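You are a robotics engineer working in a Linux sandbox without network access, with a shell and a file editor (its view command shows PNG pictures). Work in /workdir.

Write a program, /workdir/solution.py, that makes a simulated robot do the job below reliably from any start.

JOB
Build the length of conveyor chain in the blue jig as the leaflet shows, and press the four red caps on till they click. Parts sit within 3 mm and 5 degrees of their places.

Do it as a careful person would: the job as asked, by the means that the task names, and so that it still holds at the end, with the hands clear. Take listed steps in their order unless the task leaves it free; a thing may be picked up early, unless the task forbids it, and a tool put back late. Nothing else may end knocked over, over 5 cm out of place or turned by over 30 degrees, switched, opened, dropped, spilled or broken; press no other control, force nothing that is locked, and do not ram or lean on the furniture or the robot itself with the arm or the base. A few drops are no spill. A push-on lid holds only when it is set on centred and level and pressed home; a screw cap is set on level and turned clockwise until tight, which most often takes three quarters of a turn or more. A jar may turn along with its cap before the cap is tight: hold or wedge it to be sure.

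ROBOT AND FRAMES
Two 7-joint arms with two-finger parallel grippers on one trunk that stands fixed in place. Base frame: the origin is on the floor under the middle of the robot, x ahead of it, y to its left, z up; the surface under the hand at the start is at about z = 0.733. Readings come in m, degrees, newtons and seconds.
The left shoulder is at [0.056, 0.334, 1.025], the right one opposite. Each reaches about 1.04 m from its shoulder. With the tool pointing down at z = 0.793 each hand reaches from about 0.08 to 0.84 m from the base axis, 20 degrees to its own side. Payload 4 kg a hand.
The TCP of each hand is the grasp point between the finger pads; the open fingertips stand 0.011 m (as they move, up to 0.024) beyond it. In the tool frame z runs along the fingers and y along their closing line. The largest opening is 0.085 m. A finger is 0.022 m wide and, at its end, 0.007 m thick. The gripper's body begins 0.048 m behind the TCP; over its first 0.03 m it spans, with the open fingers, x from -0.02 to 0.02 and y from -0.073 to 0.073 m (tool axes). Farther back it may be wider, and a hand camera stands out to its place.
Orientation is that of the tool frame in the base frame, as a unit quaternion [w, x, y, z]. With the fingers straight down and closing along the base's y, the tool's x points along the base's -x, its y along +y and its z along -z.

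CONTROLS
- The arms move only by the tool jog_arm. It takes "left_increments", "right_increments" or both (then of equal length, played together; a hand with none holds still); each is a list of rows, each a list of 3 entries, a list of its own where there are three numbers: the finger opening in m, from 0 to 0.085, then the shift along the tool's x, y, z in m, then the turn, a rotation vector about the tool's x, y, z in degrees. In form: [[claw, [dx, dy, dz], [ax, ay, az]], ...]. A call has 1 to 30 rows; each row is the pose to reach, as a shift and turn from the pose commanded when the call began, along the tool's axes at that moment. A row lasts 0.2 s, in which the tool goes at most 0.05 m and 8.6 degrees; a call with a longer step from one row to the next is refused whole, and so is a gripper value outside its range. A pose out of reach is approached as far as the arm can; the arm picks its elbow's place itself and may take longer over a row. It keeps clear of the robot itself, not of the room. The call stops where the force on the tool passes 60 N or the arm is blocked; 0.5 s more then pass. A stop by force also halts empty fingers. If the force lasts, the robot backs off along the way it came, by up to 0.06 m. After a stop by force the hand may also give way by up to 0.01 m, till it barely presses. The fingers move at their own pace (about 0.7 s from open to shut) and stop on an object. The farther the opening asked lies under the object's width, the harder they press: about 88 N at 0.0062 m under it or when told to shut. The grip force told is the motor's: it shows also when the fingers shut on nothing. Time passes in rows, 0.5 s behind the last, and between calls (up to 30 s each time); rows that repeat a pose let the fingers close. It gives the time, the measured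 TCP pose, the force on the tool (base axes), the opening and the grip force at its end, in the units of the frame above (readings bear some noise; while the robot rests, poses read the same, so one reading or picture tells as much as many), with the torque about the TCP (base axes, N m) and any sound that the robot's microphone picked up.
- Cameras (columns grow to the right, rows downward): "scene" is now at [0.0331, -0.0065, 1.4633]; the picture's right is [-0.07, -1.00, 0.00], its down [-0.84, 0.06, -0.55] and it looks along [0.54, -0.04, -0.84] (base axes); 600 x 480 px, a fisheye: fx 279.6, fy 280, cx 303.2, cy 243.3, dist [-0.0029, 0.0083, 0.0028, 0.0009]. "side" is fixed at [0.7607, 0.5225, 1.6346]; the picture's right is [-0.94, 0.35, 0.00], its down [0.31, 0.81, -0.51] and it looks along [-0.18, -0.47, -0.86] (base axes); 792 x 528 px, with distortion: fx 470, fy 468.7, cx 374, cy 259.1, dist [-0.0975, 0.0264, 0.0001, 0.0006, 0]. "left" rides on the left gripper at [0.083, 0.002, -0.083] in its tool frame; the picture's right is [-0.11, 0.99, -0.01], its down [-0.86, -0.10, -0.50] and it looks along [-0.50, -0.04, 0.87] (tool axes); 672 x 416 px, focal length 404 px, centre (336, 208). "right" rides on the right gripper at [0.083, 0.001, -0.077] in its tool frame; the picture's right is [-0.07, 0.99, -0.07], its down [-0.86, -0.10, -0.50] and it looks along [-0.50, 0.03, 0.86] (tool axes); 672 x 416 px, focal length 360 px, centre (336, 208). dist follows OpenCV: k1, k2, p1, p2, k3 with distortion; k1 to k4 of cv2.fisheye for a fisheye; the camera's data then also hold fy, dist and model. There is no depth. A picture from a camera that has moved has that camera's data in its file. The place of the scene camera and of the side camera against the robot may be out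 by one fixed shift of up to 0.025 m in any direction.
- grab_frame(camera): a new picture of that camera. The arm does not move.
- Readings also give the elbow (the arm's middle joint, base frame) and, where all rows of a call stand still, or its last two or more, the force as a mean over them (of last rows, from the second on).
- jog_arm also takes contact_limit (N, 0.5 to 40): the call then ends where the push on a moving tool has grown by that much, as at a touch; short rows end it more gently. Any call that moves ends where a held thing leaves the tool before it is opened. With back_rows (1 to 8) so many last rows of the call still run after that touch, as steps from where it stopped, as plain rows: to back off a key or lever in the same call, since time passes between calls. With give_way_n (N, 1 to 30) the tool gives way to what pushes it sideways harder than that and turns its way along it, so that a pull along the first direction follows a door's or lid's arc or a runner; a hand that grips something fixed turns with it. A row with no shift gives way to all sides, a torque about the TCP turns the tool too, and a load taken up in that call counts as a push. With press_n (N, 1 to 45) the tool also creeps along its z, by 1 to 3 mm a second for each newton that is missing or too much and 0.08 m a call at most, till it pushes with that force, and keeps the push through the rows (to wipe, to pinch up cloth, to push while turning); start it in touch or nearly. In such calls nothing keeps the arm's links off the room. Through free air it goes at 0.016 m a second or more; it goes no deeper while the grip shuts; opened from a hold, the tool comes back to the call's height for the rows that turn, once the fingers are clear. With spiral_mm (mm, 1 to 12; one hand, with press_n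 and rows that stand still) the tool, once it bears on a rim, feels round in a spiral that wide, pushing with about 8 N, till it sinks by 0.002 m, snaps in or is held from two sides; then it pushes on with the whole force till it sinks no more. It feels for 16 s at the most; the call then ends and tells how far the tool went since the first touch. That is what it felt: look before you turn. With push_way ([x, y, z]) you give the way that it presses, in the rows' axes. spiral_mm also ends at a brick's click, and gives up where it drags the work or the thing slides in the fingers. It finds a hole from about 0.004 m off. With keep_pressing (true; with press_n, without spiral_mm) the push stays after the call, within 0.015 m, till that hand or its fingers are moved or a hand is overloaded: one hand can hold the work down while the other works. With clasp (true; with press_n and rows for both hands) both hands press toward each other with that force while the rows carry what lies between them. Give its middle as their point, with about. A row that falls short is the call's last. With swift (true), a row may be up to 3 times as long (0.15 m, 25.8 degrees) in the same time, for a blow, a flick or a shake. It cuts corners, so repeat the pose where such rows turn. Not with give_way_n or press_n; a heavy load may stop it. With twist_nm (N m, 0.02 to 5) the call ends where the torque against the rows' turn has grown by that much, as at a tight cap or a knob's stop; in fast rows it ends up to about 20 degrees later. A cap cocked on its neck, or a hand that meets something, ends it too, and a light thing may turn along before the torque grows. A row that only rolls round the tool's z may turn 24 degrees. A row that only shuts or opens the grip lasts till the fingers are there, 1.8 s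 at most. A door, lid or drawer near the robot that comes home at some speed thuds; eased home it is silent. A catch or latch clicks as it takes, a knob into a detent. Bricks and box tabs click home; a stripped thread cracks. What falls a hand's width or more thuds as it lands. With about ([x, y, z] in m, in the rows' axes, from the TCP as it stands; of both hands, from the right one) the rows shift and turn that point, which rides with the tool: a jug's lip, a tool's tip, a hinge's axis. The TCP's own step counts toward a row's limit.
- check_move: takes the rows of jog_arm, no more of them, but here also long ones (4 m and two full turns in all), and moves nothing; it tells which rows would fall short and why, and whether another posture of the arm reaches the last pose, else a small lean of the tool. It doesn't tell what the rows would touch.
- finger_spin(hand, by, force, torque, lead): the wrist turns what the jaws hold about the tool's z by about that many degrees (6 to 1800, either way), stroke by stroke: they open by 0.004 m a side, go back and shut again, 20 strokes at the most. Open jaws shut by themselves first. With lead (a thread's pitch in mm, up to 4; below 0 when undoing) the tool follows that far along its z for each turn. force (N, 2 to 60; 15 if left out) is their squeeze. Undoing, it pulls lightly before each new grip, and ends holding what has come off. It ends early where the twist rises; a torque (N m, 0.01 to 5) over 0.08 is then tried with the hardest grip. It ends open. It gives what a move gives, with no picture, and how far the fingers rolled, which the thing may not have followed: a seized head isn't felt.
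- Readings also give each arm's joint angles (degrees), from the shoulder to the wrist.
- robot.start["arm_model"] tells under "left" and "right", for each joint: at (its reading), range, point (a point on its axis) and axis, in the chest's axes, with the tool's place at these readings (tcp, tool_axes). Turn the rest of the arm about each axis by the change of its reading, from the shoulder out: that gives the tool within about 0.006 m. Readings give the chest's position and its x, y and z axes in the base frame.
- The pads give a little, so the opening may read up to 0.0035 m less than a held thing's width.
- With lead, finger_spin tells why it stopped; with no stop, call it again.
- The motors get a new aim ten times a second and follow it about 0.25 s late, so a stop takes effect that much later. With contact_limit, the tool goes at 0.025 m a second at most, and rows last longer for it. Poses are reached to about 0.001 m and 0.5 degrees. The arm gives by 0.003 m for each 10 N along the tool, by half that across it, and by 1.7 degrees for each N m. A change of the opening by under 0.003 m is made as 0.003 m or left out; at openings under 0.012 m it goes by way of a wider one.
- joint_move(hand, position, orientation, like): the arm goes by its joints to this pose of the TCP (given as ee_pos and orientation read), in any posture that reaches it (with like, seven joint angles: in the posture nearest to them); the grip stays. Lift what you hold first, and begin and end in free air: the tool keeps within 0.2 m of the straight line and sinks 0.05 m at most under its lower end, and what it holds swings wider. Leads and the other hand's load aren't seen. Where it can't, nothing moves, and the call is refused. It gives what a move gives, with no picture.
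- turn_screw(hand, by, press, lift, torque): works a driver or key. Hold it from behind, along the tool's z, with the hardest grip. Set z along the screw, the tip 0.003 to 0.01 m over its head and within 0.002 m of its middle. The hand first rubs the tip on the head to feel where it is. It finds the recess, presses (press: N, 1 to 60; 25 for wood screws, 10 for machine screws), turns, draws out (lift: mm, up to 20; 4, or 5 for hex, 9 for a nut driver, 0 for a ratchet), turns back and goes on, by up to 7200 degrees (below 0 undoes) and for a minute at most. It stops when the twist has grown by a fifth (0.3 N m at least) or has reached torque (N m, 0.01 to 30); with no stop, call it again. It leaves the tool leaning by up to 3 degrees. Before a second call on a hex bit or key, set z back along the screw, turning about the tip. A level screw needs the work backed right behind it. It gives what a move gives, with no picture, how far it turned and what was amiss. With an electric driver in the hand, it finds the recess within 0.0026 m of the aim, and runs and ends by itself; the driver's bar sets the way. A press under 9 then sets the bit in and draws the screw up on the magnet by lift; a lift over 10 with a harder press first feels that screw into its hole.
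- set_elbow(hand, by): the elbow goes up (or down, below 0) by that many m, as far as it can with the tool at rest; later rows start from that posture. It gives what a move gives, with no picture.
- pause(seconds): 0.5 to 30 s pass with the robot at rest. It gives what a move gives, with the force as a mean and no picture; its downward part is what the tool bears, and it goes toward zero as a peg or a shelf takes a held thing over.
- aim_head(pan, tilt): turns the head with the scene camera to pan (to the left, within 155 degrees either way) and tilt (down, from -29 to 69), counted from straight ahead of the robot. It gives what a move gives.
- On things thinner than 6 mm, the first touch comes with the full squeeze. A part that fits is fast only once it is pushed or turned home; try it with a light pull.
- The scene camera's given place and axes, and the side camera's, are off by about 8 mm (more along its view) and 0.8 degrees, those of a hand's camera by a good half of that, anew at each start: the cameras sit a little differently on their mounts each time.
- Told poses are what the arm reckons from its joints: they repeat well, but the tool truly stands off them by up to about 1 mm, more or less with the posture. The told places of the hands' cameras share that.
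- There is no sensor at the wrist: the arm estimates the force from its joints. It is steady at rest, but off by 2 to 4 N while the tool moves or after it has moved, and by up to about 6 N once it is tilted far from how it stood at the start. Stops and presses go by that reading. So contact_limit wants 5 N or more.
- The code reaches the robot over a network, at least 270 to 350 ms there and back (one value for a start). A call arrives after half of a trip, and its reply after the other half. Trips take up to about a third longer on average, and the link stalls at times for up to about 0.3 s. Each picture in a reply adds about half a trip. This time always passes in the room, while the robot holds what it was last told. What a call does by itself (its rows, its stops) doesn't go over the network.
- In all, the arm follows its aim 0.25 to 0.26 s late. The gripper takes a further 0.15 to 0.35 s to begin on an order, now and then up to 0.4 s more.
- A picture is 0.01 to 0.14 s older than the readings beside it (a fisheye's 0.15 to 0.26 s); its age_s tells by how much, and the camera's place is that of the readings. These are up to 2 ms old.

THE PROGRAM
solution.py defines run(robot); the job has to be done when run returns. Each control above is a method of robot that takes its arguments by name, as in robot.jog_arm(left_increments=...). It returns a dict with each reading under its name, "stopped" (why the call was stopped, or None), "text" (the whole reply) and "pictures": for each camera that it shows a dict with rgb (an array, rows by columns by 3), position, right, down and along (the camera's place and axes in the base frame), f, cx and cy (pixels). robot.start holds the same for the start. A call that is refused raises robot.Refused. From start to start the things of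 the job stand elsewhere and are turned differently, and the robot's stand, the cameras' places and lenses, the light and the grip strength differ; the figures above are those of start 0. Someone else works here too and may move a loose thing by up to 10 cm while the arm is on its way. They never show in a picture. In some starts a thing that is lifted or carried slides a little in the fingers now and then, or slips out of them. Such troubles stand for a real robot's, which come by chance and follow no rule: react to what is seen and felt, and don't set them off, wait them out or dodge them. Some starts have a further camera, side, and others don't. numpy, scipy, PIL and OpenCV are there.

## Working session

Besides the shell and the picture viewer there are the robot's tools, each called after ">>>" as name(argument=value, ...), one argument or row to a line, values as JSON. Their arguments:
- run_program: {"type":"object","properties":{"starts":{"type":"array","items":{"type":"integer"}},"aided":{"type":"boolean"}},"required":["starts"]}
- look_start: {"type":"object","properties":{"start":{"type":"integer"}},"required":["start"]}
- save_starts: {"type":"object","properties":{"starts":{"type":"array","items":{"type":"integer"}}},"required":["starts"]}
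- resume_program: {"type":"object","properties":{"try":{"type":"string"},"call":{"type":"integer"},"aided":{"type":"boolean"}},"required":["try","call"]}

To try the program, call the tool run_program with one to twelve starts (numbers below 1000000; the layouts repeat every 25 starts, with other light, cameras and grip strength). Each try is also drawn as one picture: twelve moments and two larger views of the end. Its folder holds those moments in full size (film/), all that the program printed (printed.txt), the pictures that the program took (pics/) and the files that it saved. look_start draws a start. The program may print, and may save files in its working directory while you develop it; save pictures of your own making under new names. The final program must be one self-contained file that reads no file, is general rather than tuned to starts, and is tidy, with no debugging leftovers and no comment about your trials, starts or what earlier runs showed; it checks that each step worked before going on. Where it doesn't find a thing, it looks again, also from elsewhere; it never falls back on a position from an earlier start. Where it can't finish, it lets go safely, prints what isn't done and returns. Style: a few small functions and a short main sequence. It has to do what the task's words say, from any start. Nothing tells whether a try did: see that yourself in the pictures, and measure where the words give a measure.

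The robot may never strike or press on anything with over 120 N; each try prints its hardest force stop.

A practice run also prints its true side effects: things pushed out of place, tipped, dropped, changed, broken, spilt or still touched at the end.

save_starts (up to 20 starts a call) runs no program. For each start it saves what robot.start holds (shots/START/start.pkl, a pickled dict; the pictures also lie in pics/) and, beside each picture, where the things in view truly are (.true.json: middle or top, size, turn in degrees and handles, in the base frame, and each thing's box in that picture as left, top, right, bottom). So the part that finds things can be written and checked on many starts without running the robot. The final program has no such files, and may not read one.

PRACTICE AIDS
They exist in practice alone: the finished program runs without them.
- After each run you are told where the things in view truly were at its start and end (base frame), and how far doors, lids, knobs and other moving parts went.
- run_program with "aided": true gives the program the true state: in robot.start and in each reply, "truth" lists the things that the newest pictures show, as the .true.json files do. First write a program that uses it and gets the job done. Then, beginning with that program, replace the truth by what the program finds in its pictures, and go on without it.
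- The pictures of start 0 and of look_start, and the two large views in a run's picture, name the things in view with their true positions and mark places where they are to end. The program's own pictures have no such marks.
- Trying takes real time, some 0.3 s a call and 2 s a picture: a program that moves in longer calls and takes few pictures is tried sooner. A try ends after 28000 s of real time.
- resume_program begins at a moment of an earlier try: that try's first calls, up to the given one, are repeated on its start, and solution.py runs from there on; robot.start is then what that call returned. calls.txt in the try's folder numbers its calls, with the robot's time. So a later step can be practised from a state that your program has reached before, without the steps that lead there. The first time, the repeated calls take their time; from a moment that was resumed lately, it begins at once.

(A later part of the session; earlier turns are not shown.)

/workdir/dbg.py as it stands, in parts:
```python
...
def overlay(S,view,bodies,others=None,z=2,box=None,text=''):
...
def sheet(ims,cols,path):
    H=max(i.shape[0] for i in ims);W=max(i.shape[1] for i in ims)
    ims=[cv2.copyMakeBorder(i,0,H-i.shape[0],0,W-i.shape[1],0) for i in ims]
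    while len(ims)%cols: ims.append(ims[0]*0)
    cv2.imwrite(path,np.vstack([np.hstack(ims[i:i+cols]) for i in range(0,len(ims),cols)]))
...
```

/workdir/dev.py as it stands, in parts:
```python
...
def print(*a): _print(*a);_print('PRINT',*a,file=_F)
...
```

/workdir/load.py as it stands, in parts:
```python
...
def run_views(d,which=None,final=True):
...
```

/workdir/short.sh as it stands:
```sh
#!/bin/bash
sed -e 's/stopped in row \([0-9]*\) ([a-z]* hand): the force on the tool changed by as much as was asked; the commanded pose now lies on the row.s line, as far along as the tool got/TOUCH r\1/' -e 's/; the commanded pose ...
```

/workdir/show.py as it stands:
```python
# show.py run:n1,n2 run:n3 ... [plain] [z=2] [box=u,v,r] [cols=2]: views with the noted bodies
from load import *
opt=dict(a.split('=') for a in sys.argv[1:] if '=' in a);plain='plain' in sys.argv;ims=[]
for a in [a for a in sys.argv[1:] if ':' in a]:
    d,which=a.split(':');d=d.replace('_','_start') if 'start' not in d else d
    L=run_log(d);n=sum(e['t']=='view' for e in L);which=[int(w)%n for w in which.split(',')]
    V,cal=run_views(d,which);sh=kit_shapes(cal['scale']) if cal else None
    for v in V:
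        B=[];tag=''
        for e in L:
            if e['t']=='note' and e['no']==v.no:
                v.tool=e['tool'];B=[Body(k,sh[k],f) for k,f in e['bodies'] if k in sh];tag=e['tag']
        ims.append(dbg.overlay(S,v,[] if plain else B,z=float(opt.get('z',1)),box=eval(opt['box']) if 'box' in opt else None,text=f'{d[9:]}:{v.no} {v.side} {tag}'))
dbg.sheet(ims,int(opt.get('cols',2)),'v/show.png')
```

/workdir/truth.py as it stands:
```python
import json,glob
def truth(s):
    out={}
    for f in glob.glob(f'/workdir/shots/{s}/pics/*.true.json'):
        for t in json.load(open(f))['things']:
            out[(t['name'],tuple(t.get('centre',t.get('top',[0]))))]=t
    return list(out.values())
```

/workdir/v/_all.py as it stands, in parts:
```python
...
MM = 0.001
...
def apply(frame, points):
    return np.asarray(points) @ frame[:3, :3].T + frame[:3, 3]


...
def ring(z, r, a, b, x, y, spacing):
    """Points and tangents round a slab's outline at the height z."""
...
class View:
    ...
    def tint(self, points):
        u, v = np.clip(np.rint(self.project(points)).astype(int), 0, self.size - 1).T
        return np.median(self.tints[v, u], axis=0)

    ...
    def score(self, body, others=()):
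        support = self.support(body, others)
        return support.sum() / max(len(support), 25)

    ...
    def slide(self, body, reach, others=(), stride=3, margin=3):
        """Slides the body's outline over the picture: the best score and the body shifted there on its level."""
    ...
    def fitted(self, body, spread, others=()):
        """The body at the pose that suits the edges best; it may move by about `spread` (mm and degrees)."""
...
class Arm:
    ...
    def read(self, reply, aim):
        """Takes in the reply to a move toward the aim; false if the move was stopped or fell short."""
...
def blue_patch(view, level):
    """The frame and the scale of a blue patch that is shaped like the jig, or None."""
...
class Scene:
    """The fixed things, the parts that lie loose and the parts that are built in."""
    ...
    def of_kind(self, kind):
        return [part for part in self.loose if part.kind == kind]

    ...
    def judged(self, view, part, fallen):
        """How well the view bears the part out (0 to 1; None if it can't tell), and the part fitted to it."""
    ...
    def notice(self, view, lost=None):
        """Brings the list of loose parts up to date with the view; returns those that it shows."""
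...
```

>>> run_program(
  starts=[1,2,3,5,6,7,9,21,11,12,13,14],
)

```text
start 1: the program ran to its end; ended at 1156 s after 456 calls; force stops 0; side effects: none; picture: runs/013_start1/film.png
truly, at the start (base frame, m): pin link middle [0.578, 0.193, 0.749], turned 175.0 degrees; pin link middle [0.665, 0.178, 0.749], turned 125.0 degrees; bush link middle [0.536, 0.055, 0.738], turned -118.0 degrees; bush link middle [0.693, 0.272, 0.738], turned 136.0 degrees; bush link middle [0.851, 0.297, 0.738], turned -81.0 degrees; chain roller middle [0.451, -0.105, 0.733], turned 107.0 degrees; chain roller middle [0.71, -0.165, 0.733], turned -100.0 degrees; chain roller middle [0.69, 0.052, 0.733], turned 99.0 degrees; chain roller middle [0.716, -0.097, 0.733], turned -64.0 degrees; chain roller middle [0.759, -0.044, 0.733], turned 111.0 degrees; inner plate middle [0.486, -0.393, 0.743], turned 95.0 degrees; inner plate middle [0.554, -0.391, 0.743], turned -98.0 degrees; inner plate middle [0.747, -0.392, 0.743], turned 84.0 degrees; outer plate middle [0.678, -0.389, 0.743], turned 84.0 degrees; outer plate middle [0.616, -0.399, 0.743], turned -87.0 degrees; retaining cap middle [0.81, -0.076, 0.732], turned 67.0 degrees
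truly, at the end (base frame, m): pin link middle [0.623, -0.132, 0.765], turned 89.0 degrees; pin link middle [0.626, -0.026, 0.765], turned 89.0 degrees; bush link middle [0.625, -0.079, 0.76], turned -91.0 degrees; bush link middle [0.627, 0.026, 0.76], turned 89.0 degrees; bush link middle [0.622, -0.185, 0.76], turned -92.0 degrees; chain roller middle [0.626, -0.053, 0.76], turned 46.0 degrees; chain roller middle [0.623, -0.159, 0.76], turned -161.0 degrees; chain roller middle [0.628, 0.053, 0.76], turned 52.0 degrees; chain roller middle [0.626, 0.0, 0.76], turned -155.0 degrees; chain roller middle [0.625, -0.105, 0.76], turned 19.0 degrees; inner plate middle [0.625, -0.079, 0.771], turned 88.0 degrees; inner plate middle [0.626, 0.026, 0.771], turned 89.0 degrees; inner plate middle [0.623, -0.185, 0.771], turned 88.0 degrees; outer plate middle [0.624, -0.132, 0.776], turned 88.0 degrees; outer plate middle [0.626, -0.026, 0.776], turned -91.0 degrees; retaining cap middle [0.625, -0.053, 0.787], turned 62.0 degrees
Trying again: the fingers missed the bush link.
The chain is built and its caps clicked.
real 1256 cpu 61

start 2: the program ran to its end; ended at 1339 s after 488 calls; force stops 0; side effects: none; picture: runs/013_start2/film.png
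truly, at the start (base frame, m): pin link middle [0.378, 0.065, 0.753], turned -141.0 degrees; pin link middle [0.519, 0.187, 0.753], turned -135.0 degrees; bush link middle [0.725, 0.008, 0.743], turned 14.0 degrees; bush link middle [0.696, 0.092, 0.743], turned 151.0 degrees; bush link middle [0.711, 0.261, 0.743], turned -74.0 degrees; chain roller middle [0.448, -0.029, 0.739], turned -123.0 degrees; chain roller middle [0.416, -0.091, 0.739], turned -79.0 degrees; chain roller middle [0.772, 0.155, 0.739], turned 24.0 degrees; chain roller middle [0.745, -0.05, 0.739], turned 118.0 degrees; chain roller middle [0.701, 0.168, 0.739], turned 114.0 degrees; chain roller middle [0.536, -0.081, 0.739], turned 105.0 degrees; inner plate middle [0.488, -0.268, 0.748], turned -117.0 degrees; inner plate middle [0.719, -0.305, 0.748], turned -104.0 degrees; inner plate middle [0.605, -0.289, 0.748], turned 103.0 degrees; outer plate middle [0.66, -0.305, 0.748], turned 92.0 degrees; outer plate middle [0.546, -0.284, 0.748], turned -110.0 degrees
truly, at the end (base frame, m): pin link middle [0.61, -0.1, 0.768], turned -86.0 degrees; pin link middle [0.604, -0.004, 0.768], turned -87.0 degrees; bush link middle [0.613, -0.148, 0.763], turned 93.0 degrees; bush link middle [0.607, -0.052, 0.763], turned 94.0 degrees; bush link middle [0.601, 0.044, 0.763], turned -86.0 degrees; chain roller middle [0.606, -0.029, 0.763], turned -178.0 degrees; chain roller middle [0.612, -0.125, 0.763], turned -152.0 degrees; chain roller middle [0.608, -0.077, 0.763], turned -76.0 degrees; chain roller middle [0.614, -0.173, 0.763], turned 31.0 degrees; chain roller middle [0.6, 0.068, 0.763], turned 58.0 degrees; chain roller middle [0.603, 0.02, 0.763], turned 168.0 degrees; inner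 plate middle [0.608, -0.052, 0.773], turned -87.0 degrees; inner plate middle [0.613, -0.148, 0.773], turned -87.0 degrees; inner plate middle [0.601, 0.044, 0.773], turned 94.0 degrees; outer plate middle [0.604, -0.004, 0.778], turned 94.0 degrees; outer plate middle [0.61, -0.1, 0.778], turned -86.0 degrees
Trying again: no pin link lies where it can be gripped.
Trying again: the pin link is no longer where it was.
Trying again: the fingers missed the bush link.
The chain is built and its caps clicked.
real 1335 cpu 143

start 3: the program ran to its end; ended at 554 s after 238 calls; force stops 0; side effects: none; picture: runs/013_start3/film.png
truly, at the start (base frame, m): pin link middle [0.619, 0.203, 0.752], turned 66.0 degrees; pin link middle [0.521, 0.241, 0.752], turned 23.0 degrees; bush link middle [0.343, 0.133, 0.743], turned -1.0 degrees; bush link middle [0.682, 0.344, 0.743], turned 18.0 degrees; bush link middle [0.739, 0.265, 0.743], turned 118.0 degrees; chain roller middle [0.784, 0.009, 0.739], turned 104.0 degrees; chain roller middle [0.478, -0.177, 0.739], turned 44.0 degrees; chain roller middle [0.504, 0.045, 0.739], turned -125.0 degrees; chain roller middle [0.484, 0.001, 0.739], turned 62.0 degrees; chain roller middle [0.399, -0.032, 0.739], turned 71.0 degrees; chain roller middle [0.816, -0.2, 0.739], turned -152.0 degrees; inner plate middle [0.801, -0.306, 0.747], turned 104.0 degrees; inner plate middle [0.632, -0.35, 0.747], turned 100.0 degrees; inner plate middle [0.685, -0.333, 0.747], turned 138.0 degrees; outer plate middle [0.749, -0.324, 0.747], turned 132.0 degrees; outer plate middle [0.577, -0.361, 0.747], turned 98.0 degrees
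truly, at the end (base frame, m): pin link middle [0.578, 0.006, 0.767], turned 97.0 degrees; pin link middle [0.589, -0.088, 0.767], turned 96.0 degrees; bush link middle [0.595, -0.135, 0.763], turned -83.0 degrees; bush link middle [0.573, 0.053, 0.763], turned 96.0 degrees; bush link middle [0.584, -0.042, 0.763], turned 97.0 degrees; chain roller middle [0.784, 0.009, 0.739], turned 104.0 degrees; chain roller middle [0.478, -0.177, 0.739], turned 44.0 degrees; chain roller middle [0.504, 0.045, 0.739], turned -125.0 degrees; chain roller middle [0.484, 0.001, 0.739], turned 62.0 degrees; chain roller middle [0.399, -0.032, 0.739], turned 71.0 degrees; chain roller middle [0.571, 0.077, 0.763], turned -175.0 degrees; inner plate middle [0.801, -0.306, 0.747], turned 104.0 degrees; inner plate middle [0.632, -0.35, 0.747], turned 100.0 degrees; inner plate middle [0.685, -0.333, 0.747], turned 138.0 degrees; outer plate middle [0.749, -0.324, 0.747], turned 132.0 degrees; outer plate middle [0.577, -0.361, 0.747], turned 98.0 degrees
Trying again: the fingers missed the bush link.
Trying again: the roller is no longer where it was.
Trying again: the roller is no longer where it was.
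Trying again: the roller is no longer where it was.
Trying again: the roller is no longer where it was.
Trying again: the roller is no longer where it was.
Trying again: the roller is no longer where it was.
Trying again: the roller is no longer where it was.
Trying again: the roller is no longer where it was.
Trying again: the roller is no longer where it was.
Trying again: the roller is no longer where it was.
Giving up: a roller could not be built in.
Not fitted: roller, roller, roller, roller, roller, inner plate, inner plate, inner plate, outer plate, outer plate, cap, cap, cap, cap
real 429 cpu 62

start 5: the program ran to its end; ended at 1265 s after 500 calls; force stops 0; side effects: none; picture: runs/013_start5/film.png
truly, at the start (base frame, m): pin link middle [0.418, 0.164, 0.745], turned -82.0 degrees; pin link middle [0.592, 0.29, 0.745], turned 170.0 degrees; bush link middle [0.733, 0.153, 0.735], turned -90.0 degrees; bush link middle [0.749, -0.288, 0.735], turned -30.0 degrees; bush link middle [0.858, 0.265, 0.735], turned -86.0 degrees; chain roller middle [0.582, 0.143, 0.73], turned -74.0 degrees; chain roller middle [0.522, -0.095, 0.73], turned 96.0 degrees; chain roller middle [0.419, 0.077, 0.73], turned -96.0 degrees; chain roller middle [0.908, 0.166, 0.73], turned -89.0 degrees; chain roller middle [0.503, -0.022, 0.73], turned -24.0 degrees; chain roller middle [0.642, -0.249, 0.73], turned 58.0 degrees; inner plate middle [0.662, -0.407, 0.74], turned -76.0 degrees; inner plate middle [0.539, -0.376, 0.74], turned 71.0 degrees; inner plate middle [0.6, -0.392, 0.74], turned 78.0 degrees; outer plate middle [0.484, -0.365, 0.74], turned -75.0 degrees; outer plate middle [0.714, -0.414, 0.74], turned -84.0 degrees
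truly, at the end (base frame, m): pin link middle [0.611, -0.051, 0.76], turned -95.0 degrees; pin link middle [0.602, -0.148, 0.76], turned 85.0 degrees; bush link middle [0.615, -0.003, 0.755], turned -95.0 degrees; bush link middle [0.606, -0.1, 0.755], turned -96.0 degrees; bush link middle [0.597, -0.197, 0.755], turned -96.0 degrees; chain roller middle [0.613, -0.027, 0.755], turned -108.0 degrees; chain roller middle [0.599, -0.173, 0.755], turned 44.0 degrees; chain roller middle [0.609, -0.075, 0.755], turned -161.0 degrees; chain roller middle [0.595, -0.222, 0.755], turned 159.0 degrees; chain roller middle [0.604, -0.124, 0.755], turned 46.0 degrees; chain roller middle [0.617, 0.022, 0.755], turned 53.0 degrees; inner plate middle [0.607, -0.1, 0.765], turned -96.0 degrees; inner plate middle [0.597, -0.197, 0.765], turned 84.0 degrees; inner plate middle [0.615, -0.003, 0.765], turned 85.0 degrees; outer plate middle [0.602, -0.148, 0.77], turned -96.0 degrees; outer plate middle [0.611, -0.051, 0.77], turned -95.0 degrees
Trying again: the pin link slipped out of the fingers.
Trying again: the bush link slipped out of the fingers.
Trying again: the fingers missed the bush link.
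The chain is built and its caps clicked.
real 1378 cpu 75

start 6: the program ran to its end; ended at 1181 s after 469 calls; force stops 0; side effects: none; picture: runs/013_start6/film.png
truly, at the start (base frame, m): pin link middle [0.701, 0.307, 0.744], turned -2.0 degrees; pin link middle [0.816, 0.173, 0.744], turned -6.0 degrees; bush link middle [0.682, 0.177, 0.735], turned 137.0 degrees; bush link middle [0.378, 0.067, 0.735], turned -27.0 degrees; bush link middle [0.676, -0.137, 0.735], turned -87.0 degrees; chain roller middle [0.755, -0.21, 0.73], turned -127.0 degrees; chain roller middle [0.883, 0.248, 0.73], turned -39.0 degrees; chain roller middle [0.498, -0.075, 0.73], turned 7.0 degrees; chain roller middle [0.447, -0.131, 0.73], turned -127.0 degrees; chain roller middle [0.645, -0.256, 0.73], turned 158.0 degrees; chain roller middle [0.727, -0.023, 0.73], turned -102.0 degrees; inner plate middle [0.507, -0.318, 0.739], turned 67.0 degrees; inner plate middle [0.662, -0.406, 0.739], turned -118.0 degrees; inner plate middle [0.56, -0.349, 0.739], turned -114.0 degrees; outer plate middle [0.717, -0.445, 0.739], turned -152.0 degrees; outer plate middle [0.606, -0.376, 0.739], turned 35.0 degrees
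truly, at the end (base frame, m): pin link middle [0.626, 0.005, 0.76], turned -97.0 degrees; pin link middle [0.614, -0.093, 0.76], turned -97.0 degrees; bush link middle [0.62, -0.044, 0.755], turned 84.0 degrees; bush link middle [0.608, -0.142, 0.755], turned -97.0 degrees; bush link middle [0.632, 0.054, 0.755], turned -97.0 degrees; chain roller middle [0.629, 0.03, 0.755], turned -73.0 degrees; chain roller middle [0.605, -0.167, 0.755], turned -151.0 degrees; chain roller middle [0.623, -0.019, 0.755], turned -30.0 degrees; chain roller middle [0.611, -0.118, 0.755], turned 167.0 degrees; chain roller middle [0.617, -0.068, 0.755], turned -133.0 degrees; chain roller middle [0.634, 0.079, 0.755], turned -93.0 degrees; inner plate middle [0.62, -0.044, 0.766], turned 83.0 degrees; inner plate middle [0.631, 0.055, 0.766], turned -97.0 degrees; inner plate middle [0.608, -0.143, 0.766], turned -98.0 degrees; outer plate middle [0.614, -0.093, 0.771], turned -97.0 degrees; outer plate middle [0.626, 0.005, 0.771], turned 83.0 degrees
Trying again: the roller slipped out of the fingers.
Trying again: the outer plate slipped out of the fingers.
The chain is built and its caps clicked.
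real 1256 cpu 69

start 7: the program ran to its end; ended at 1331 s after 525 calls; force stops 0; side effects: none; picture: runs/013_start7/film.png
truly, at the start (base frame, m): pin link middle [0.507, 0.254, 0.761], turned 179.0 degrees; pin link middle [0.581, 0.365, 0.761], turned 173.0 degrees; bush link middle [0.674, 0.248, 0.751], turned -149.0 degrees; bush link middle [0.686, 0.403, 0.751], turned -113.0 degrees; bush link middle [0.576, 0.268, 0.751], turned -73.0 degrees; chain roller middle [0.704, 0.197, 0.746], turned -35.0 degrees; chain roller middle [0.835, 0.273, 0.746], turned 62.0 degrees; chain roller middle [0.574, -0.032, 0.746], turned -116.0 degrees; chain roller middle [0.736, 0.109, 0.746], turned -43.0 degrees; chain roller middle [0.57, -0.13, 0.746], turned 13.0 degrees; chain roller middle [0.831, -0.065, 0.746], turned 93.0 degrees; inner plate middle [0.614, -0.253, 0.756], turned 94.0 degrees; inner plate middle [0.669, -0.256, 0.756], turned 91.0 degrees; inner plate middle [0.724, -0.251, 0.756], turned -108.0 degrees; outer plate middle [0.78, -0.257, 0.756], turned 102.0 degrees; outer plate middle [0.838, -0.253, 0.756], turned 93.0 degrees
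truly, at the end (base frame, m): pin link middle [0.676, -0.016, 0.777], turned 103.0 degrees; pin link middle [0.654, 0.085, 0.777], turned -77.0 degrees; bush link middle [0.687, -0.067, 0.772], turned -78.0 degrees; bush link middle [0.665, 0.034, 0.772], turned -78.0 degrees; bush link middle [0.642, 0.134, 0.772], turned -76.0 degrees; chain roller middle [0.636, 0.16, 0.773], turned -15.0 degrees; chain roller middle [0.681, -0.042, 0.773], turned 13.0 degrees; chain roller middle [0.648, 0.109, 0.773], turned -131.0 degrees; chain roller middle [0.66, 0.059, 0.773], turned -92.0 degrees; chain roller middle [0.67, 0.008, 0.773], turned 9.0 degrees; chain roller middle [0.692, -0.092, 0.773], turned 16.0 degrees; inner plate middle [0.642, 0.135, 0.783], turned 103.0 degrees; inner plate middle [0.687, -0.067, 0.783], turned 101.0 degrees; inner plate middle [0.665, 0.034, 0.783], turned -78.0 degrees; outer plate middle [0.654, 0.085, 0.788], turned -77.0 degrees; outer plate middle [0.676, -0.016, 0.788], turned 103.0 degrees
Trying again: the pin link slipped out of the fingers.
Trying again: the fingers missed the outer plate.
Trying again: the fingers missed the outer plate.
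Trying again: the fingers missed the outer plate.
Trying again: the fingers missed the outer plate.
The chain is built and its caps clicked.
real 1643 cpu 72

start 9: the program ran to its end; ended at 1298 s after 510 calls; force stops 0; side effects: none; picture: runs/013_start9/film.png
truly, at the start (base frame, m): pin link middle [0.595, 0.184, 0.755], turned -40.0 degrees; pin link middle [0.462, -0.107, 0.755], turned 54.0 degrees; bush link middle [0.568, 0.289, 0.744], turned -177.0 degrees; bush link middle [0.88, 0.17, 0.744], turned -121.0 degrees; bush link middle [0.797, -0.037, 0.744], turned 112.0 degrees; chain roller middle [0.775, 0.038, 0.739], turned 81.0 degrees; chain roller middle [0.79, -0.124, 0.739], turned -94.0 degrees; chain roller middle [0.715, -0.119, 0.739], turned -104.0 degrees; chain roller middle [0.683, 0.047, 0.739], turned -75.0 degrees; chain roller middle [0.672, -0.077, 0.739], turned 164.0 degrees; chain roller middle [0.749, 0.234, 0.739], turned -170.0 degrees; inner plate middle [0.695, -0.379, 0.747], turned -69.0 degrees; inner plate middle [0.513, -0.403, 0.747], turned 86.0 degrees; inner plate middle [0.579, -0.391, 0.747], turned -72.0 degrees; outer plate middle [0.453, -0.411, 0.747], turned 97.0 degrees; outer plate middle [0.639, -0.387, 0.747], turned -91.0 degrees
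truly, at the end (base frame, m): pin link middle [0.605, -0.043, 0.772], turned -98.0 degrees; pin link middle [0.59, -0.151, 0.772], turned 82.0 degrees; bush link middle [0.598, -0.097, 0.767], turned -98.0 degrees; bush link middle [0.613, 0.011, 0.767], turned -97.0 degrees; bush link middle [0.582, -0.205, 0.767], turned 82.0 degrees; chain roller middle [0.586, -0.178, 0.767], turned 12.0 degrees; chain roller middle [0.595, -0.124, 0.767], turned -27.0 degrees; chain roller middle [0.616, 0.039, 0.767], turned -97.0 degrees; chain roller middle [0.602, -0.069, 0.767], turned -143.0 degrees; chain roller middle [0.609, -0.015, 0.767], turned -144.0 degrees; chain roller middle [0.579, -0.232, 0.767], turned 77.0 degrees; inner plate middle [0.598, -0.096, 0.778], turned -98.0 degrees; inner plate middle [0.582, -0.204, 0.778], turned 82.0 degrees; inner plate middle [0.613, 0.012, 0.778], turned 83.0 degrees; outer plate middle [0.59, -0.15, 0.784], turned 82.0 degrees; outer plate middle [0.605, -0.042, 0.784], turned -98.0 degrees
Trying again: the bush link slipped out of the fingers.
Trying again: the outer plate slipped out of the fingers.
Trying again: the cap slipped out of the fingers.
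The chain is built and its caps clicked.
real 1390 cpu 154

start 21: the program ran to its end; ended at 1198 s after 475 calls; force stops 0; side effects: none; picture: runs/013_start21/film.png
truly, at the start (base frame, m): pin link middle [0.408, 0.081, 0.751], turned -89.0 degrees; pin link middle [0.73, 0.366, 0.751], turned -55.0 degrees; bush link middle [0.401, 0.232, 0.741], turned 84.0 degrees; bush link middle [0.754, 0.073, 0.741], turned 105.0 degrees; bush link middle [0.758, 0.274, 0.741], turned 53.0 degrees; chain roller middle [0.491, 0.059, 0.736], turned -164.0 degrees; chain roller middle [0.551, -0.018, 0.736], turned 89.0 degrees; chain roller middle [0.694, 0.115, 0.736], turned 90.0 degrees; chain roller middle [0.714, -0.046, 0.736], turned -144.0 degrees; chain roller middle [0.426, -0.121, 0.736], turned 93.0 degrees; chain roller middle [0.749, -0.132, 0.736], turned 42.0 degrees; inner plate middle [0.732, -0.224, 0.744], turned -80.0 degrees; inner plate middle [0.623, -0.228, 0.744], turned 98.0 degrees; inner plate middle [0.845, -0.228, 0.744], turned -92.0 degrees; outer plate middle [0.79, -0.231, 0.744], turned -90.0 degrees; outer plate middle [0.679, -0.222, 0.744], turned 94.0 degrees
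truly, at the end (base frame, m): pin link middle [0.641, 0.01, 0.768], turned -80.0 degrees; pin link middle [0.622, 0.115, 0.768], turned -80.0 degrees; bush link middle [0.65, -0.043, 0.763], turned 100.0 degrees; bush link middle [0.631, 0.062, 0.763], turned 100.0 degrees; bush link middle [0.612, 0.167, 0.763], turned 101.0 degrees; chain roller middle [0.636, 0.036, 0.763], turned 176.0 degrees; chain roller middle [0.626, 0.088, 0.763], turned 39.0 degrees; chain roller middle [0.608, 0.192, 0.763], turned 100.0 degrees; chain roller middle [0.617, 0.14, 0.763], turned -81.0 degrees; chain roller middle [0.646, -0.017, 0.763], turned 42.0 degrees; chain roller middle [0.655, -0.069, 0.763], turned -24.0 degrees; inner plate middle [0.631, 0.063, 0.774], turned 100.0 degrees; inner plate middle [0.613, 0.167, 0.774], turned 101.0 degrees; inner plate middle [0.65, -0.043, 0.774], turned -81.0 degrees; outer plate middle [0.641, 0.01, 0.779], turned -80.0 degrees; outer plate middle [0.622, 0.114, 0.779], turned -80.0 degrees
Trying again: the roller slipped out of the fingers.
Trying again: the roller slipped out of the fingers.
The chain is built and its caps clicked.
real 1289 cpu 77

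start 11: the program ran to its end; ended at 1160 s after 457 calls; force stops 0; side effects: none; picture: runs/013_start11/film.png
truly, at the start (base frame, m): pin link middle [0.362, 0.068, 0.753], turned -150.0 degrees; pin link middle [0.649, 0.285, 0.753], turned -42.0 degrees; bush link middle [0.72, -0.039, 0.744], turned 37.0 degrees; bush link middle [0.495, 0.21, 0.744], turned 82.0 degrees; bush link middle [0.515, 0.32, 0.744], turned -113.0 degrees; chain roller middle [0.474, 0.083, 0.739], turned 170.0 degrees; chain roller middle [0.701, 0.188, 0.739], turned 103.0 degrees; chain roller middle [0.709, 0.325, 0.739], turned 113.0 degrees; chain roller middle [0.763, -0.143, 0.739], turned 35.0 degrees; chain roller middle [0.833, 0.328, 0.739], turned -70.0 degrees; chain roller middle [0.622, -0.072, 0.739], turned -156.0 degrees; inner plate middle [0.478, -0.303, 0.749], turned -109.0 degrees; inner plate middle [0.593, -0.32, 0.749], turned 74.0 degrees; inner plate middle [0.716, -0.344, 0.749], turned 86.0 degrees; outer plate middle [0.657, -0.328, 0.749], turned 67.0 degrees; outer plate middle [0.534, -0.306, 0.749], turned 77.0 degrees
truly, at the end (base frame, m): pin link middle [0.569, -0.055, 0.769], turned -92.0 degrees; pin link middle [0.573, 0.047, 0.769], turned -92.0 degrees; bush link middle [0.567, -0.105, 0.764], turned 88.0 degrees; bush link middle [0.571, -0.004, 0.764], turned 87.0 degrees; bush link middle [0.575, 0.097, 0.764], turned -91.0 degrees; chain roller middle [0.569, -0.08, 0.765], turned 103.0 degrees; chain roller middle [0.573, 0.022, 0.765], turned 28.0 degrees; chain roller middle [0.57, -0.029, 0.765], turned 170.0 degrees; chain roller middle [0.567, -0.13, 0.765], turned -27.0 degrees; chain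 roller middle [0.574, 0.072, 0.765], turned -16.0 degrees; chain roller middle [0.576, 0.123, 0.765], turned -159.0 degrees; inner plate middle [0.575, 0.098, 0.775], turned -91.0 degrees; inner plate middle [0.568, -0.105, 0.775], turned 88.0 degrees; inner plate middle [0.571, -0.003, 0.775], turned 86.0 degrees; outer plate middle [0.574, 0.047, 0.78], turned 88.0 degrees; outer plate middle [0.57, -0.055, 0.78], turned 88.0 degrees
The chain is built and its caps clicked.
real 1270 cpu 71

start 12: the program ran to its end; ended at 1280 s after 484 calls; force stops 0; side effects: none; picture: runs/013_start12/film.png
truly, at the start (base frame, m): pin link middle [0.59, 0.241, 0.757], turned 22.0 degrees; pin link middle [0.827, 0.194, 0.757], turned -102.0 degrees; bush link middle [0.602, 0.141, 0.747], turned -1.0 degrees; bush link middle [0.933, 0.192, 0.747], turned -11.0 degrees; bush link middle [0.732, 0.083, 0.747], turned -12.0 degrees; chain roller middle [0.738, 0.251, 0.742], turned -162.0 degrees; chain roller middle [0.761, 0.002, 0.742], turned -54.0 degrees; chain roller middle [0.528, -0.056, 0.742], turned -168.0 degrees; chain roller middle [0.809, 0.125, 0.742], turned -111.0 degrees; chain roller middle [0.522, -0.147, 0.742], turned -150.0 degrees; chain roller middle [0.717, -0.141, 0.742], turned -84.0 degrees; inner plate middle [0.564, -0.395, 0.752], turned 91.0 degrees; inner plate middle [0.614, -0.381, 0.752], turned 101.0 degrees; inner plate middle [0.669, -0.368, 0.752], turned 105.0 degrees; outer plate middle [0.725, -0.355, 0.752], turned -79.0 degrees; outer plate middle [0.778, -0.34, 0.752], turned 117.0 degrees
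truly, at the end (base frame, m): pin link middle [0.603, -0.111, 0.772], turned 81.0 degrees; pin link middle [0.618, -0.012, 0.772], turned -99.0 degrees; bush link middle [0.61, -0.062, 0.768], turned -99.0 degrees; bush link middle [0.594, -0.16, 0.768], turned -100.0 degrees; bush link middle [0.626, 0.036, 0.768], turned -99.0 degrees; chain roller middle [0.623, 0.011, 0.768], turned -122.0 degrees; chain roller middle [0.607, -0.086, 0.768], turned -171.0 degrees; chain roller middle [0.63, 0.061, 0.768], turned -147.0 degrees; chain roller middle [0.614, -0.037, 0.768], turned 165.0 degrees; chain roller middle [0.59, -0.185, 0.768], turned -176.0 degrees; chain roller middle [0.599, -0.136, 0.768], turned -155.0 degrees; inner plate middle [0.611, -0.062, 0.778], turned -99.0 degrees; inner plate middle [0.594, -0.16, 0.778], turned 79.0 degrees; inner plate middle [0.626, 0.036, 0.778], turned -99.0 degrees; outer plate middle [0.603, -0.111, 0.783], turned -99.0 degrees; outer plate middle [0.618, -0.012, 0.783], turned -99.0 degrees
Trying again: the roller slipped out of the fingers.
Trying again: the inner plate slipped out of the fingers.
The chain is built and its caps clicked.
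real 1371 cpu 70

start 13: the program ran to its end; ended at 1208 s after 473 calls; force stops 0; side effects: none; picture: runs/013_start13/film.png
truly, at the start (base frame, m): pin link middle [0.459, 0.312, 0.761], turned -83.0 degrees; pin link middle [0.628, 0.138, 0.761], turned 148.0 degrees; bush link middle [0.692, 0.255, 0.75], turned -172.0 degrees; bush link middle [0.412, 0.022, 0.75], turned -87.0 degrees; bush link middle [0.722, 0.104, 0.75], turned 1.0 degrees; chain roller middle [0.419, 0.109, 0.745], turned -14.0 degrees; chain roller middle [0.471, 0.184, 0.745], turned 105.0 degrees; chain roller middle [0.679, -0.502, 0.745], turned 34.0 degrees; chain roller middle [0.424, -0.329, 0.745], turned -49.0 degrees; chain roller middle [0.35, -0.177, 0.745], turned -12.0 degrees; chain roller middle [0.659, 0.066, 0.745], turned -173.0 degrees; inner plate middle [0.495, -0.344, 0.755], turned -108.0 degrees; inner plate middle [0.665, -0.373, 0.755], turned 71.0 degrees; inner plate middle [0.605, -0.372, 0.755], turned -96.0 degrees; outer plate middle [0.547, -0.359, 0.755], turned 72.0 degrees; outer plate middle [0.721, -0.388, 0.755], turned 79.0 degrees
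truly, at the end (base frame, m): pin link middle [0.568, -0.108, 0.777], turned -96.0 degrees; pin link middle [0.579, -0.002, 0.777], turned 84.0 degrees; bush link middle [0.584, 0.05, 0.772], turned -96.0 degrees; bush link middle [0.573, -0.055, 0.772], turned -96.0 degrees; bush link middle [0.562, -0.16, 0.772], turned 83.0 degrees; chain roller middle [0.576, -0.029, 0.772], turned -81.0 degrees; chain roller middle [0.581, 0.025, 0.772], turned 143.0 degrees; chain roller middle [0.565, -0.134, 0.772], turned -34.0 degrees; chain roller middle [0.559, -0.186, 0.772], turned 22.0 degrees; chain roller middle [0.571, -0.081, 0.772], turned -79.0 degrees; chain roller middle [0.587, 0.076, 0.772], turned -168.0 degrees; inner plate middle [0.562, -0.16, 0.783], turned -96.0 degrees; inner plate middle [0.584, 0.05, 0.783], turned 84.0 degrees; inner plate middle [0.574, -0.054, 0.783], turned -96.0 degrees; outer plate middle [0.579, -0.002, 0.788], turned 84.0 degrees; outer plate middle [0.568, -0.108, 0.788], turned 84.0 degrees
Trying again: the bush link slipped out of the fingers.
Trying again: the roller slipped out of the fingers.
The chain is built and its caps clicked.
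real 1274 cpu 70

start 14: the program ran to its end; ended at 74 s after 26 calls; force stops 0; side effects: none; picture: runs/013_start14/film.png
truly, at the start (base frame, m): pin link middle [0.652, 0.26, 0.749], turned -111.0 degrees; pin link middle [0.387, 0.079, 0.749], turned -165.0 degrees; bush link middle [0.451, 0.217, 0.739], turned -151.0 degrees; bush link middle [0.469, 0.345, 0.739], turned -72.0 degrees; bush link middle [0.666, 0.382, 0.739], turned -74.0 degrees; chain roller middle [0.49, -0.085, 0.735], turned 153.0 degrees; chain roller middle [0.666, 0.104, 0.735], turned 166.0 degrees; chain roller middle [0.397, -0.121, 0.735], turned 64.0 degrees; chain roller middle [0.381, -0.047, 0.735], turned 119.0 degrees; chain roller middle [0.753, 0.099, 0.735], turned -148.0 degrees; chain roller middle [0.644, 0.16, 0.735], turned 162.0 degrees; inner plate middle [0.457, -0.268, 0.745], turned 114.0 degrees; inner plate middle [0.523, -0.265, 0.745], turned -95.0 degrees; inner plate middle [0.71, -0.266, 0.745], turned -109.0 degrees; outer plate middle [0.586, -0.269, 0.745], turned 83.0 degrees; outer plate middle [0.645, -0.262, 0.745], turned 89.0 degrees
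truly, at the end (base frame, m): pin link middle [0.652, 0.26, 0.749], turned -111.0 degrees; pin link middle [0.387, 0.079, 0.749], turned -165.0 degrees; bush link middle [0.451, 0.217, 0.739], turned -151.0 degrees; bush link middle [0.469, 0.345, 0.739], turned -72.0 degrees; bush link middle [0.666, 0.382, 0.739], turned -74.0 degrees; chain roller middle [0.49, -0.085, 0.735], turned 153.0 degrees; chain roller middle [0.666, 0.104, 0.735], turned 166.0 degrees; chain roller middle [0.397, -0.121, 0.735], turned 64.0 degrees; chain roller middle [0.381, -0.047, 0.735], turned 119.0 degrees; chain roller middle [0.753, 0.099, 0.735], turned -148.0 degrees; chain roller middle [0.644, 0.16, 0.735], turned 162.0 degrees; inner plate middle [0.457, -0.268, 0.745], turned 114.0 degrees; inner plate middle [0.523, -0.265, 0.745], turned -95.0 degrees; inner plate middle [0.71, -0.266, 0.745], turned -109.0 degrees; outer plate middle [0.586, -0.269, 0.745], turned 83.0 degrees; outer plate middle [0.645, -0.262, 0.745], turned 89.0 degrees
Giving up: the right arm was held up on its way.
Not fitted: pin link, pin link, bush link, bush link, bush link, roller, roller, roller, roller, roller, roller, inner plate, inner plate, inner plate, outer plate, outer plate, cap, cap, cap, cap
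real 48 cpu 4
```

```bash
cd /workdir; cp -r src src_v2; tail -8 runs/013_start14/notes.txt | ./short.sh 400; echo; grep -B8 -m1 "PRINT.*roller is no" runs/013_start3/notes.txt | ./short.sh; tail -14 runs/013_start3/notes.txt | ./short.sh; grep -h "^survey\|^leaflet" runs/013_*/notes.txt | tr '\n' ' '
```

```text
  16 joi r 51.8 [.4942,-.2784,1.0532] H0 L15 R0 g85.1 F [-.3,.1,-1.3]
  19 joi r 56.0 [.5784,-.3689,1.05] H0 L25 R0 g85.1 F [-.2,1.0,-.2]
  22 joi r 62.6 [.6604,-.3461,1.0175] H15 L45 R-0 g85.1 F [.0,.7,-.4]
  25 joi r 69.8 [.5551,-.3187,1.0099] H17 L27 R-19 g85.1 F [1.0,.1,-.8] the right forearm leant on something,up to 22 N stops so far: 1 stopped (right hand): the arm was blocked
PRINT Giving up: the right arm was held up on its way.
  26 joi r 73.9 [.3598,-.33,1.0206] H0 L0 R-0 g85.1 F [.5,-.4,.1] the right forearm leant on something,up to 5 N stops so far: 1
PRINT Not fitted: pin link,pin link,bush link,bush link,bush link,roller,roller,roller,roller,roller,roller,inner plate,inner plate,inner plate,outer plate,outer plate,cap,cap,cap,cap
PRINT real 48 cpu 4

  171 jog r 436.7 [.5693,.0777,.7852] H-23 L19 R0 g38.7 F [-.1,-3.4,.3]
  172 jog r 438.9 [.5689,.0777,.8519] H-23 L19 R0 g38.7 F [.5,-.6,.6]
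  173 jog r 440.9 [.5689,.0775,.8511] H-23 L19 R0 g85.2 F [.5,-.6,.8]
  174 joi r 443.6 [.5577,.0636,.8568] H-0 L10 R0 g85.2 F [.7,-1.5,.6]
check d [.2,-1.3,.0] [.0,.0,.0] v32 sup 0.82 150 colour=True
===== kind=roller number=3
  177 joi r 450.0 [.7788,.0095,.8563] H-0 L30 R-0 g85.2 F [.9,-1.9,.4]
close v33 cost=0.74 tilt=[]
PRINT Trying again: the roller is no longer where it was.
close v49 cost=0.63 tilt=[]
PRINT Trying again: the roller is no longer where it was.
  228 joi r 535.8 [.7438,-.0052,.8795] H0 L25 R-0 g85.2 F [.4,-2.2,-.3]
search v50 sup 0.83 152 lost=None lacks=False
  231 joi r 541.9 [.7794,.0099,.8582] H-0 L30 R0 g85.2 F [-.6,-.9,1.2]
close v51 cost=0.63 tilt=[]
PRINT Trying again: the roller is no longer where it was.
  234 joi r 546.1 [.7444,-.0046,.8778] H0 L25 R-0 g85.2 F [-.7,-1.2,1.4]
search v52 sup 0.83 152 lost=None lacks=False
PRINT Giving up: a roller could not be built in.
  237 joi r 550.7 [.5521,-.1706,.9487] H-1 L12 R4 g85.2 F [.5,-2.0,.4]
  238 joi r 553.4 [.3596,-.3295,1.0196] H-0 L0 R-0 g85.2 F [.7,-1.1,.5]
PRINT Not fitted: roller,roller,roller,roller,roller,inner plate,inner plate,inner plate,outer plate,outer plate,cap,cap,cap,cap
PRINT real 429 cpu 62
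leaflet score=0.85 survey counts=[2, 3, 6, 3, 2, 4] scale=1.04 leaflet score=0.85 survey counts=[2, 3, 6, 3, 2, 4] scale=0.99 leaflet score=0.89 survey counts=[2, 3, 6, 3, 3, 4] scale=0.98 leaflet score=0.87 survey counts=[2, 3, 6, 3, 2, 4] scale=1.04 leaflet score=0.89 survey counts=[2, 3, 6, 3, 2, 4] scale=0.95 leaflet score=0.88 survey counts=[2, 3, 6, 3, 2, 4] scale=1.05 leaflet score=0.81 survey counts=[2, 3, 6, 3, 2, 4] scale=0.93 leaflet score=0.88 survey counts=[2, 3, 6, 3, 3, 4] scale=0.96 leaflet score=0.86 survey counts=[2, 3, 6, 3, 2, 4] scale=0.97 leaflet score=0.79 survey counts=[2, 3, 6, 3, 2, 4] scale=1.02 leaflet score=0.84 survey counts=[2, 3, 6, 3, 2, 4] scale=1.08 
```

```bash
cd /workdir && python3 show.py 013_3:51,52; tail -12 runs/013_start14/calls.txt | cut -c1-400; ls runs/013_start14/film
```

```text
15 47.7 s joint_move
16 51.8 s joint_move
17 53.1 s pause
18 53.5 s grab_frame
19 56.0 s joint_move
20 57.4 s pause
21 57.7 s grab_frame
22 62.6 s joint_move
23 64.0 s pause
24 64.3 s grab_frame
25 69.8 s joint_move
26 73.9 s joint_move
00_0s.png
01_7s.png
02_18s.png
03_24s.png
04_30s.png
05_37s.png
06_43s.png
07_48s.png
08_53s.png
09_63s.png
10_70s.png
11_74s.png
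```

View /workdir/v/show.png

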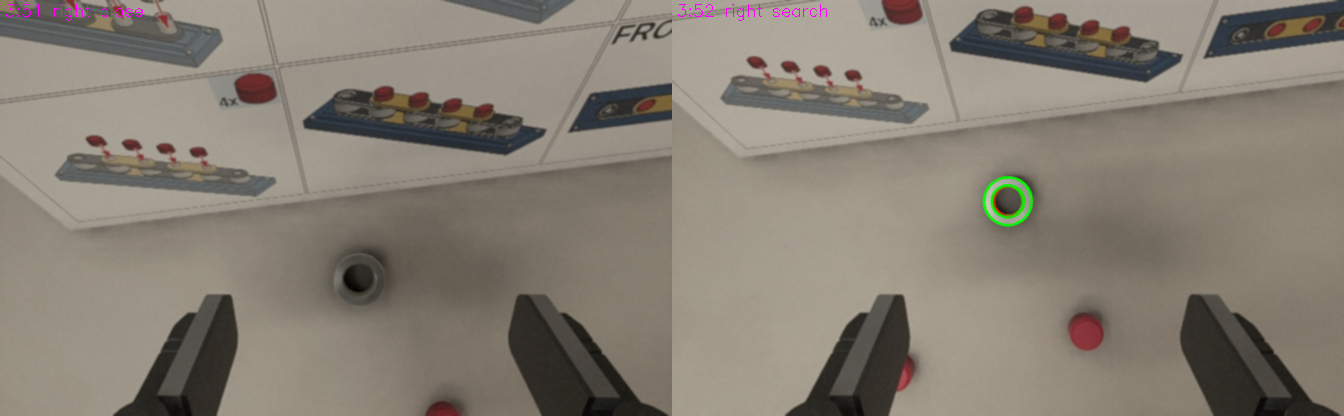

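View /workdir/runs/013_start14/film.png

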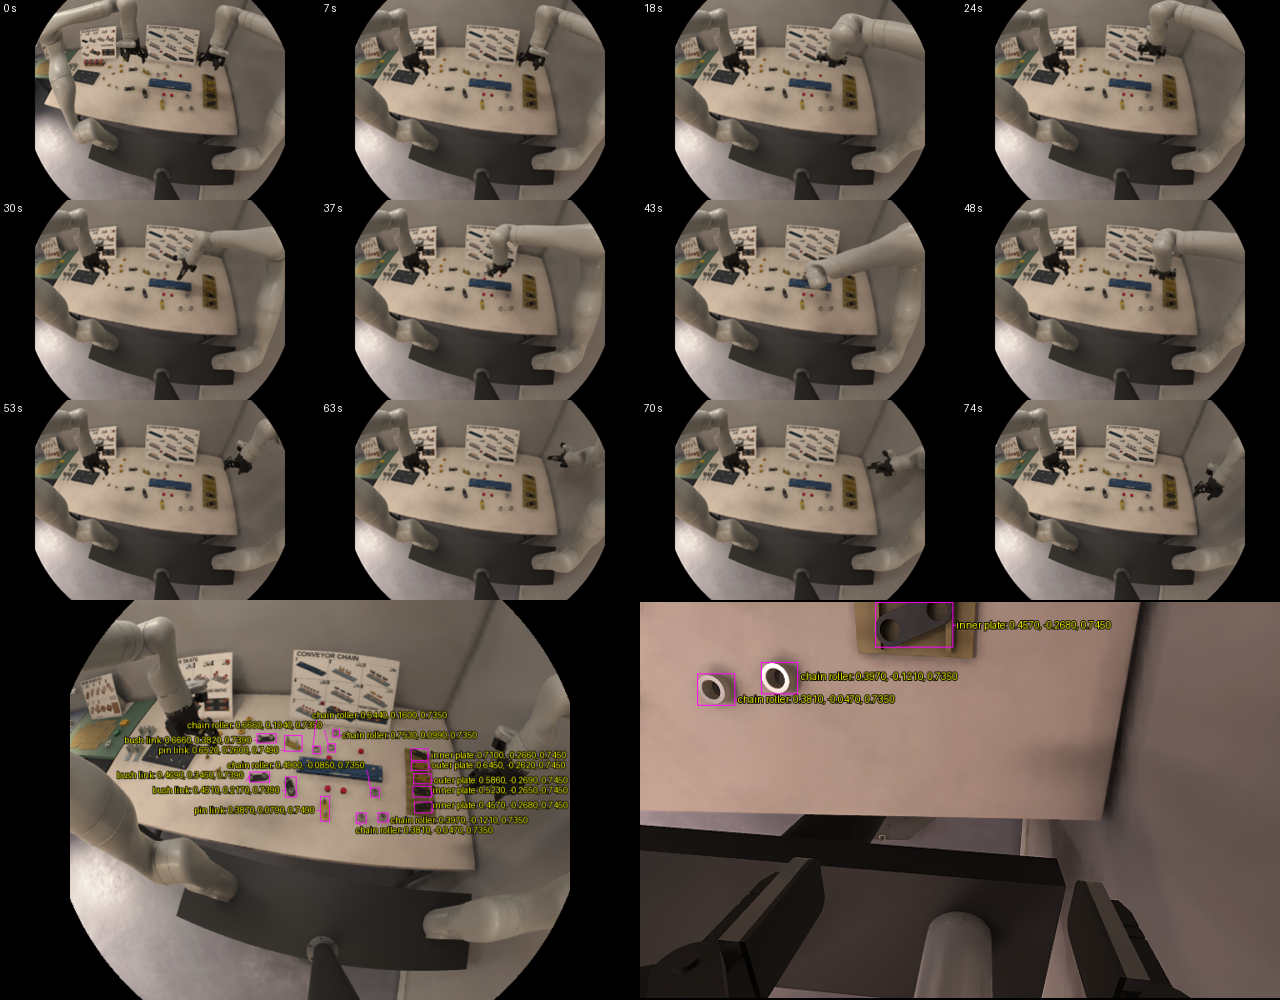

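```bash
cd /workdir && python3 - <<'E' 2>&1 | tail -30
from load import *
V,c=run_views('013_start3',[51,52]);W=Scene(c['jig'],c['scale'])
W.notice(V[1]);p=W.of_kind('roller')[0];v=V[0];sh=p.shape
print(W.judged(v,p,False)[0],v.score(v.fitted(v.slide(p,.004)[1],[3,3,0,0,0,0])),[w.tint(apply(p.frame,ring(sh.slabs[0][:2].mean(), 0.75 * sh.radius, 0, 0, 0, 0, 4 * MM)[0])) for w in V])
V,c=run_views('013_start14');print(len(V));print(blue_patch(V[0],.727)[0].round(3))
dbg.sheet([dbg.overlay(S,v,[],z=1,text=str(v.no)) for v in V[-2:]],2,'v/show.png')
print(open('runs/013_start14/notes.txt').read()[:900])
E
ls shots | tr '\n' ' '; ls runs/013_start14
```

```text
0.0 0.7364906735632737 [array([-0.0294964 ,  0.00765729,  0.86291766], dtype=float32), array([-0.04739125, -0.04317945, -0.04877437], dtype=float32)]
7
[[-0.063 -0.998  0.     0.568]
 [ 0.998 -0.063  0.     0.05 ]
 [ 0.     0.     1.     0.727]
 [ 0.     0.     0.     1.   ]]
  1 joi l 6.6 [0.3598, 0.4207, 1.02] H-0 L-0 R0 g85.1 F [1.7, -0.1, 0.1]
  2 joi r 18.1 [0.5109, -0.0388, 1.0263] H-0 L30 R-0 g85.1 F [1.0, 0.3, -0.7]
  5 joi r 22.5 [0.5647, -0.0375, 1.0328] H0 L20 R0 g85.1 F [1.6, -0.6, 0.4]
  8 joi r 30.3 [0.561, -0.0095, 0.8707] H75 L15 R-0 g85.1 F [-0.6, -1.7, 0.1]
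  11 joi r 37.1 [0.5302, 0.0051, 0.908] H33 L9 R12 g85.1 F [0.4, -1.4, 0.3]
  12 joi r 42.5 [0.4958, 0.0254, 0.8675] H0 L35 R0 g85.1 F [1.8, 0.9, -0.8]
  15 joi r 47.7 [0.4964, -0.1273, 0.9593] H-7 L23 R13 g85.1 F [1.1, 0.4, 0.2]
  16 joi r 51.8 [0.4942, -0.2784, 1.0532] H0 L15 R0 g85.1 F [-0.3, 0.1, -1.3]
  19 joi r 56.0 [0.5784, -0.3689, 1.05] H0 L25 R0 g85.1 F [-0.2, 1.0, -0.2]
  22 joi r 62.6 [0.6604, -0.3461, 1.0175] H15 L45 R-0 g85.1 F [0.0, 0.7, -0.4]
  25 joi r 69.8 [0.5551, -0.3187, 1.0099] H17 L27 R-19 g85.1 F [1.0, 0.1, -0.8] the right forearm leant on something, up to 22 N sto
0 1 10 1009 11 12 13 14 15 16 17 18 19 2 20 21 22 23 24 25 26 3 4 5 6 7 8 9 calls.txt
film
film.png
log.pkl
notes.txt
pics
printed.txt
solution.py
```

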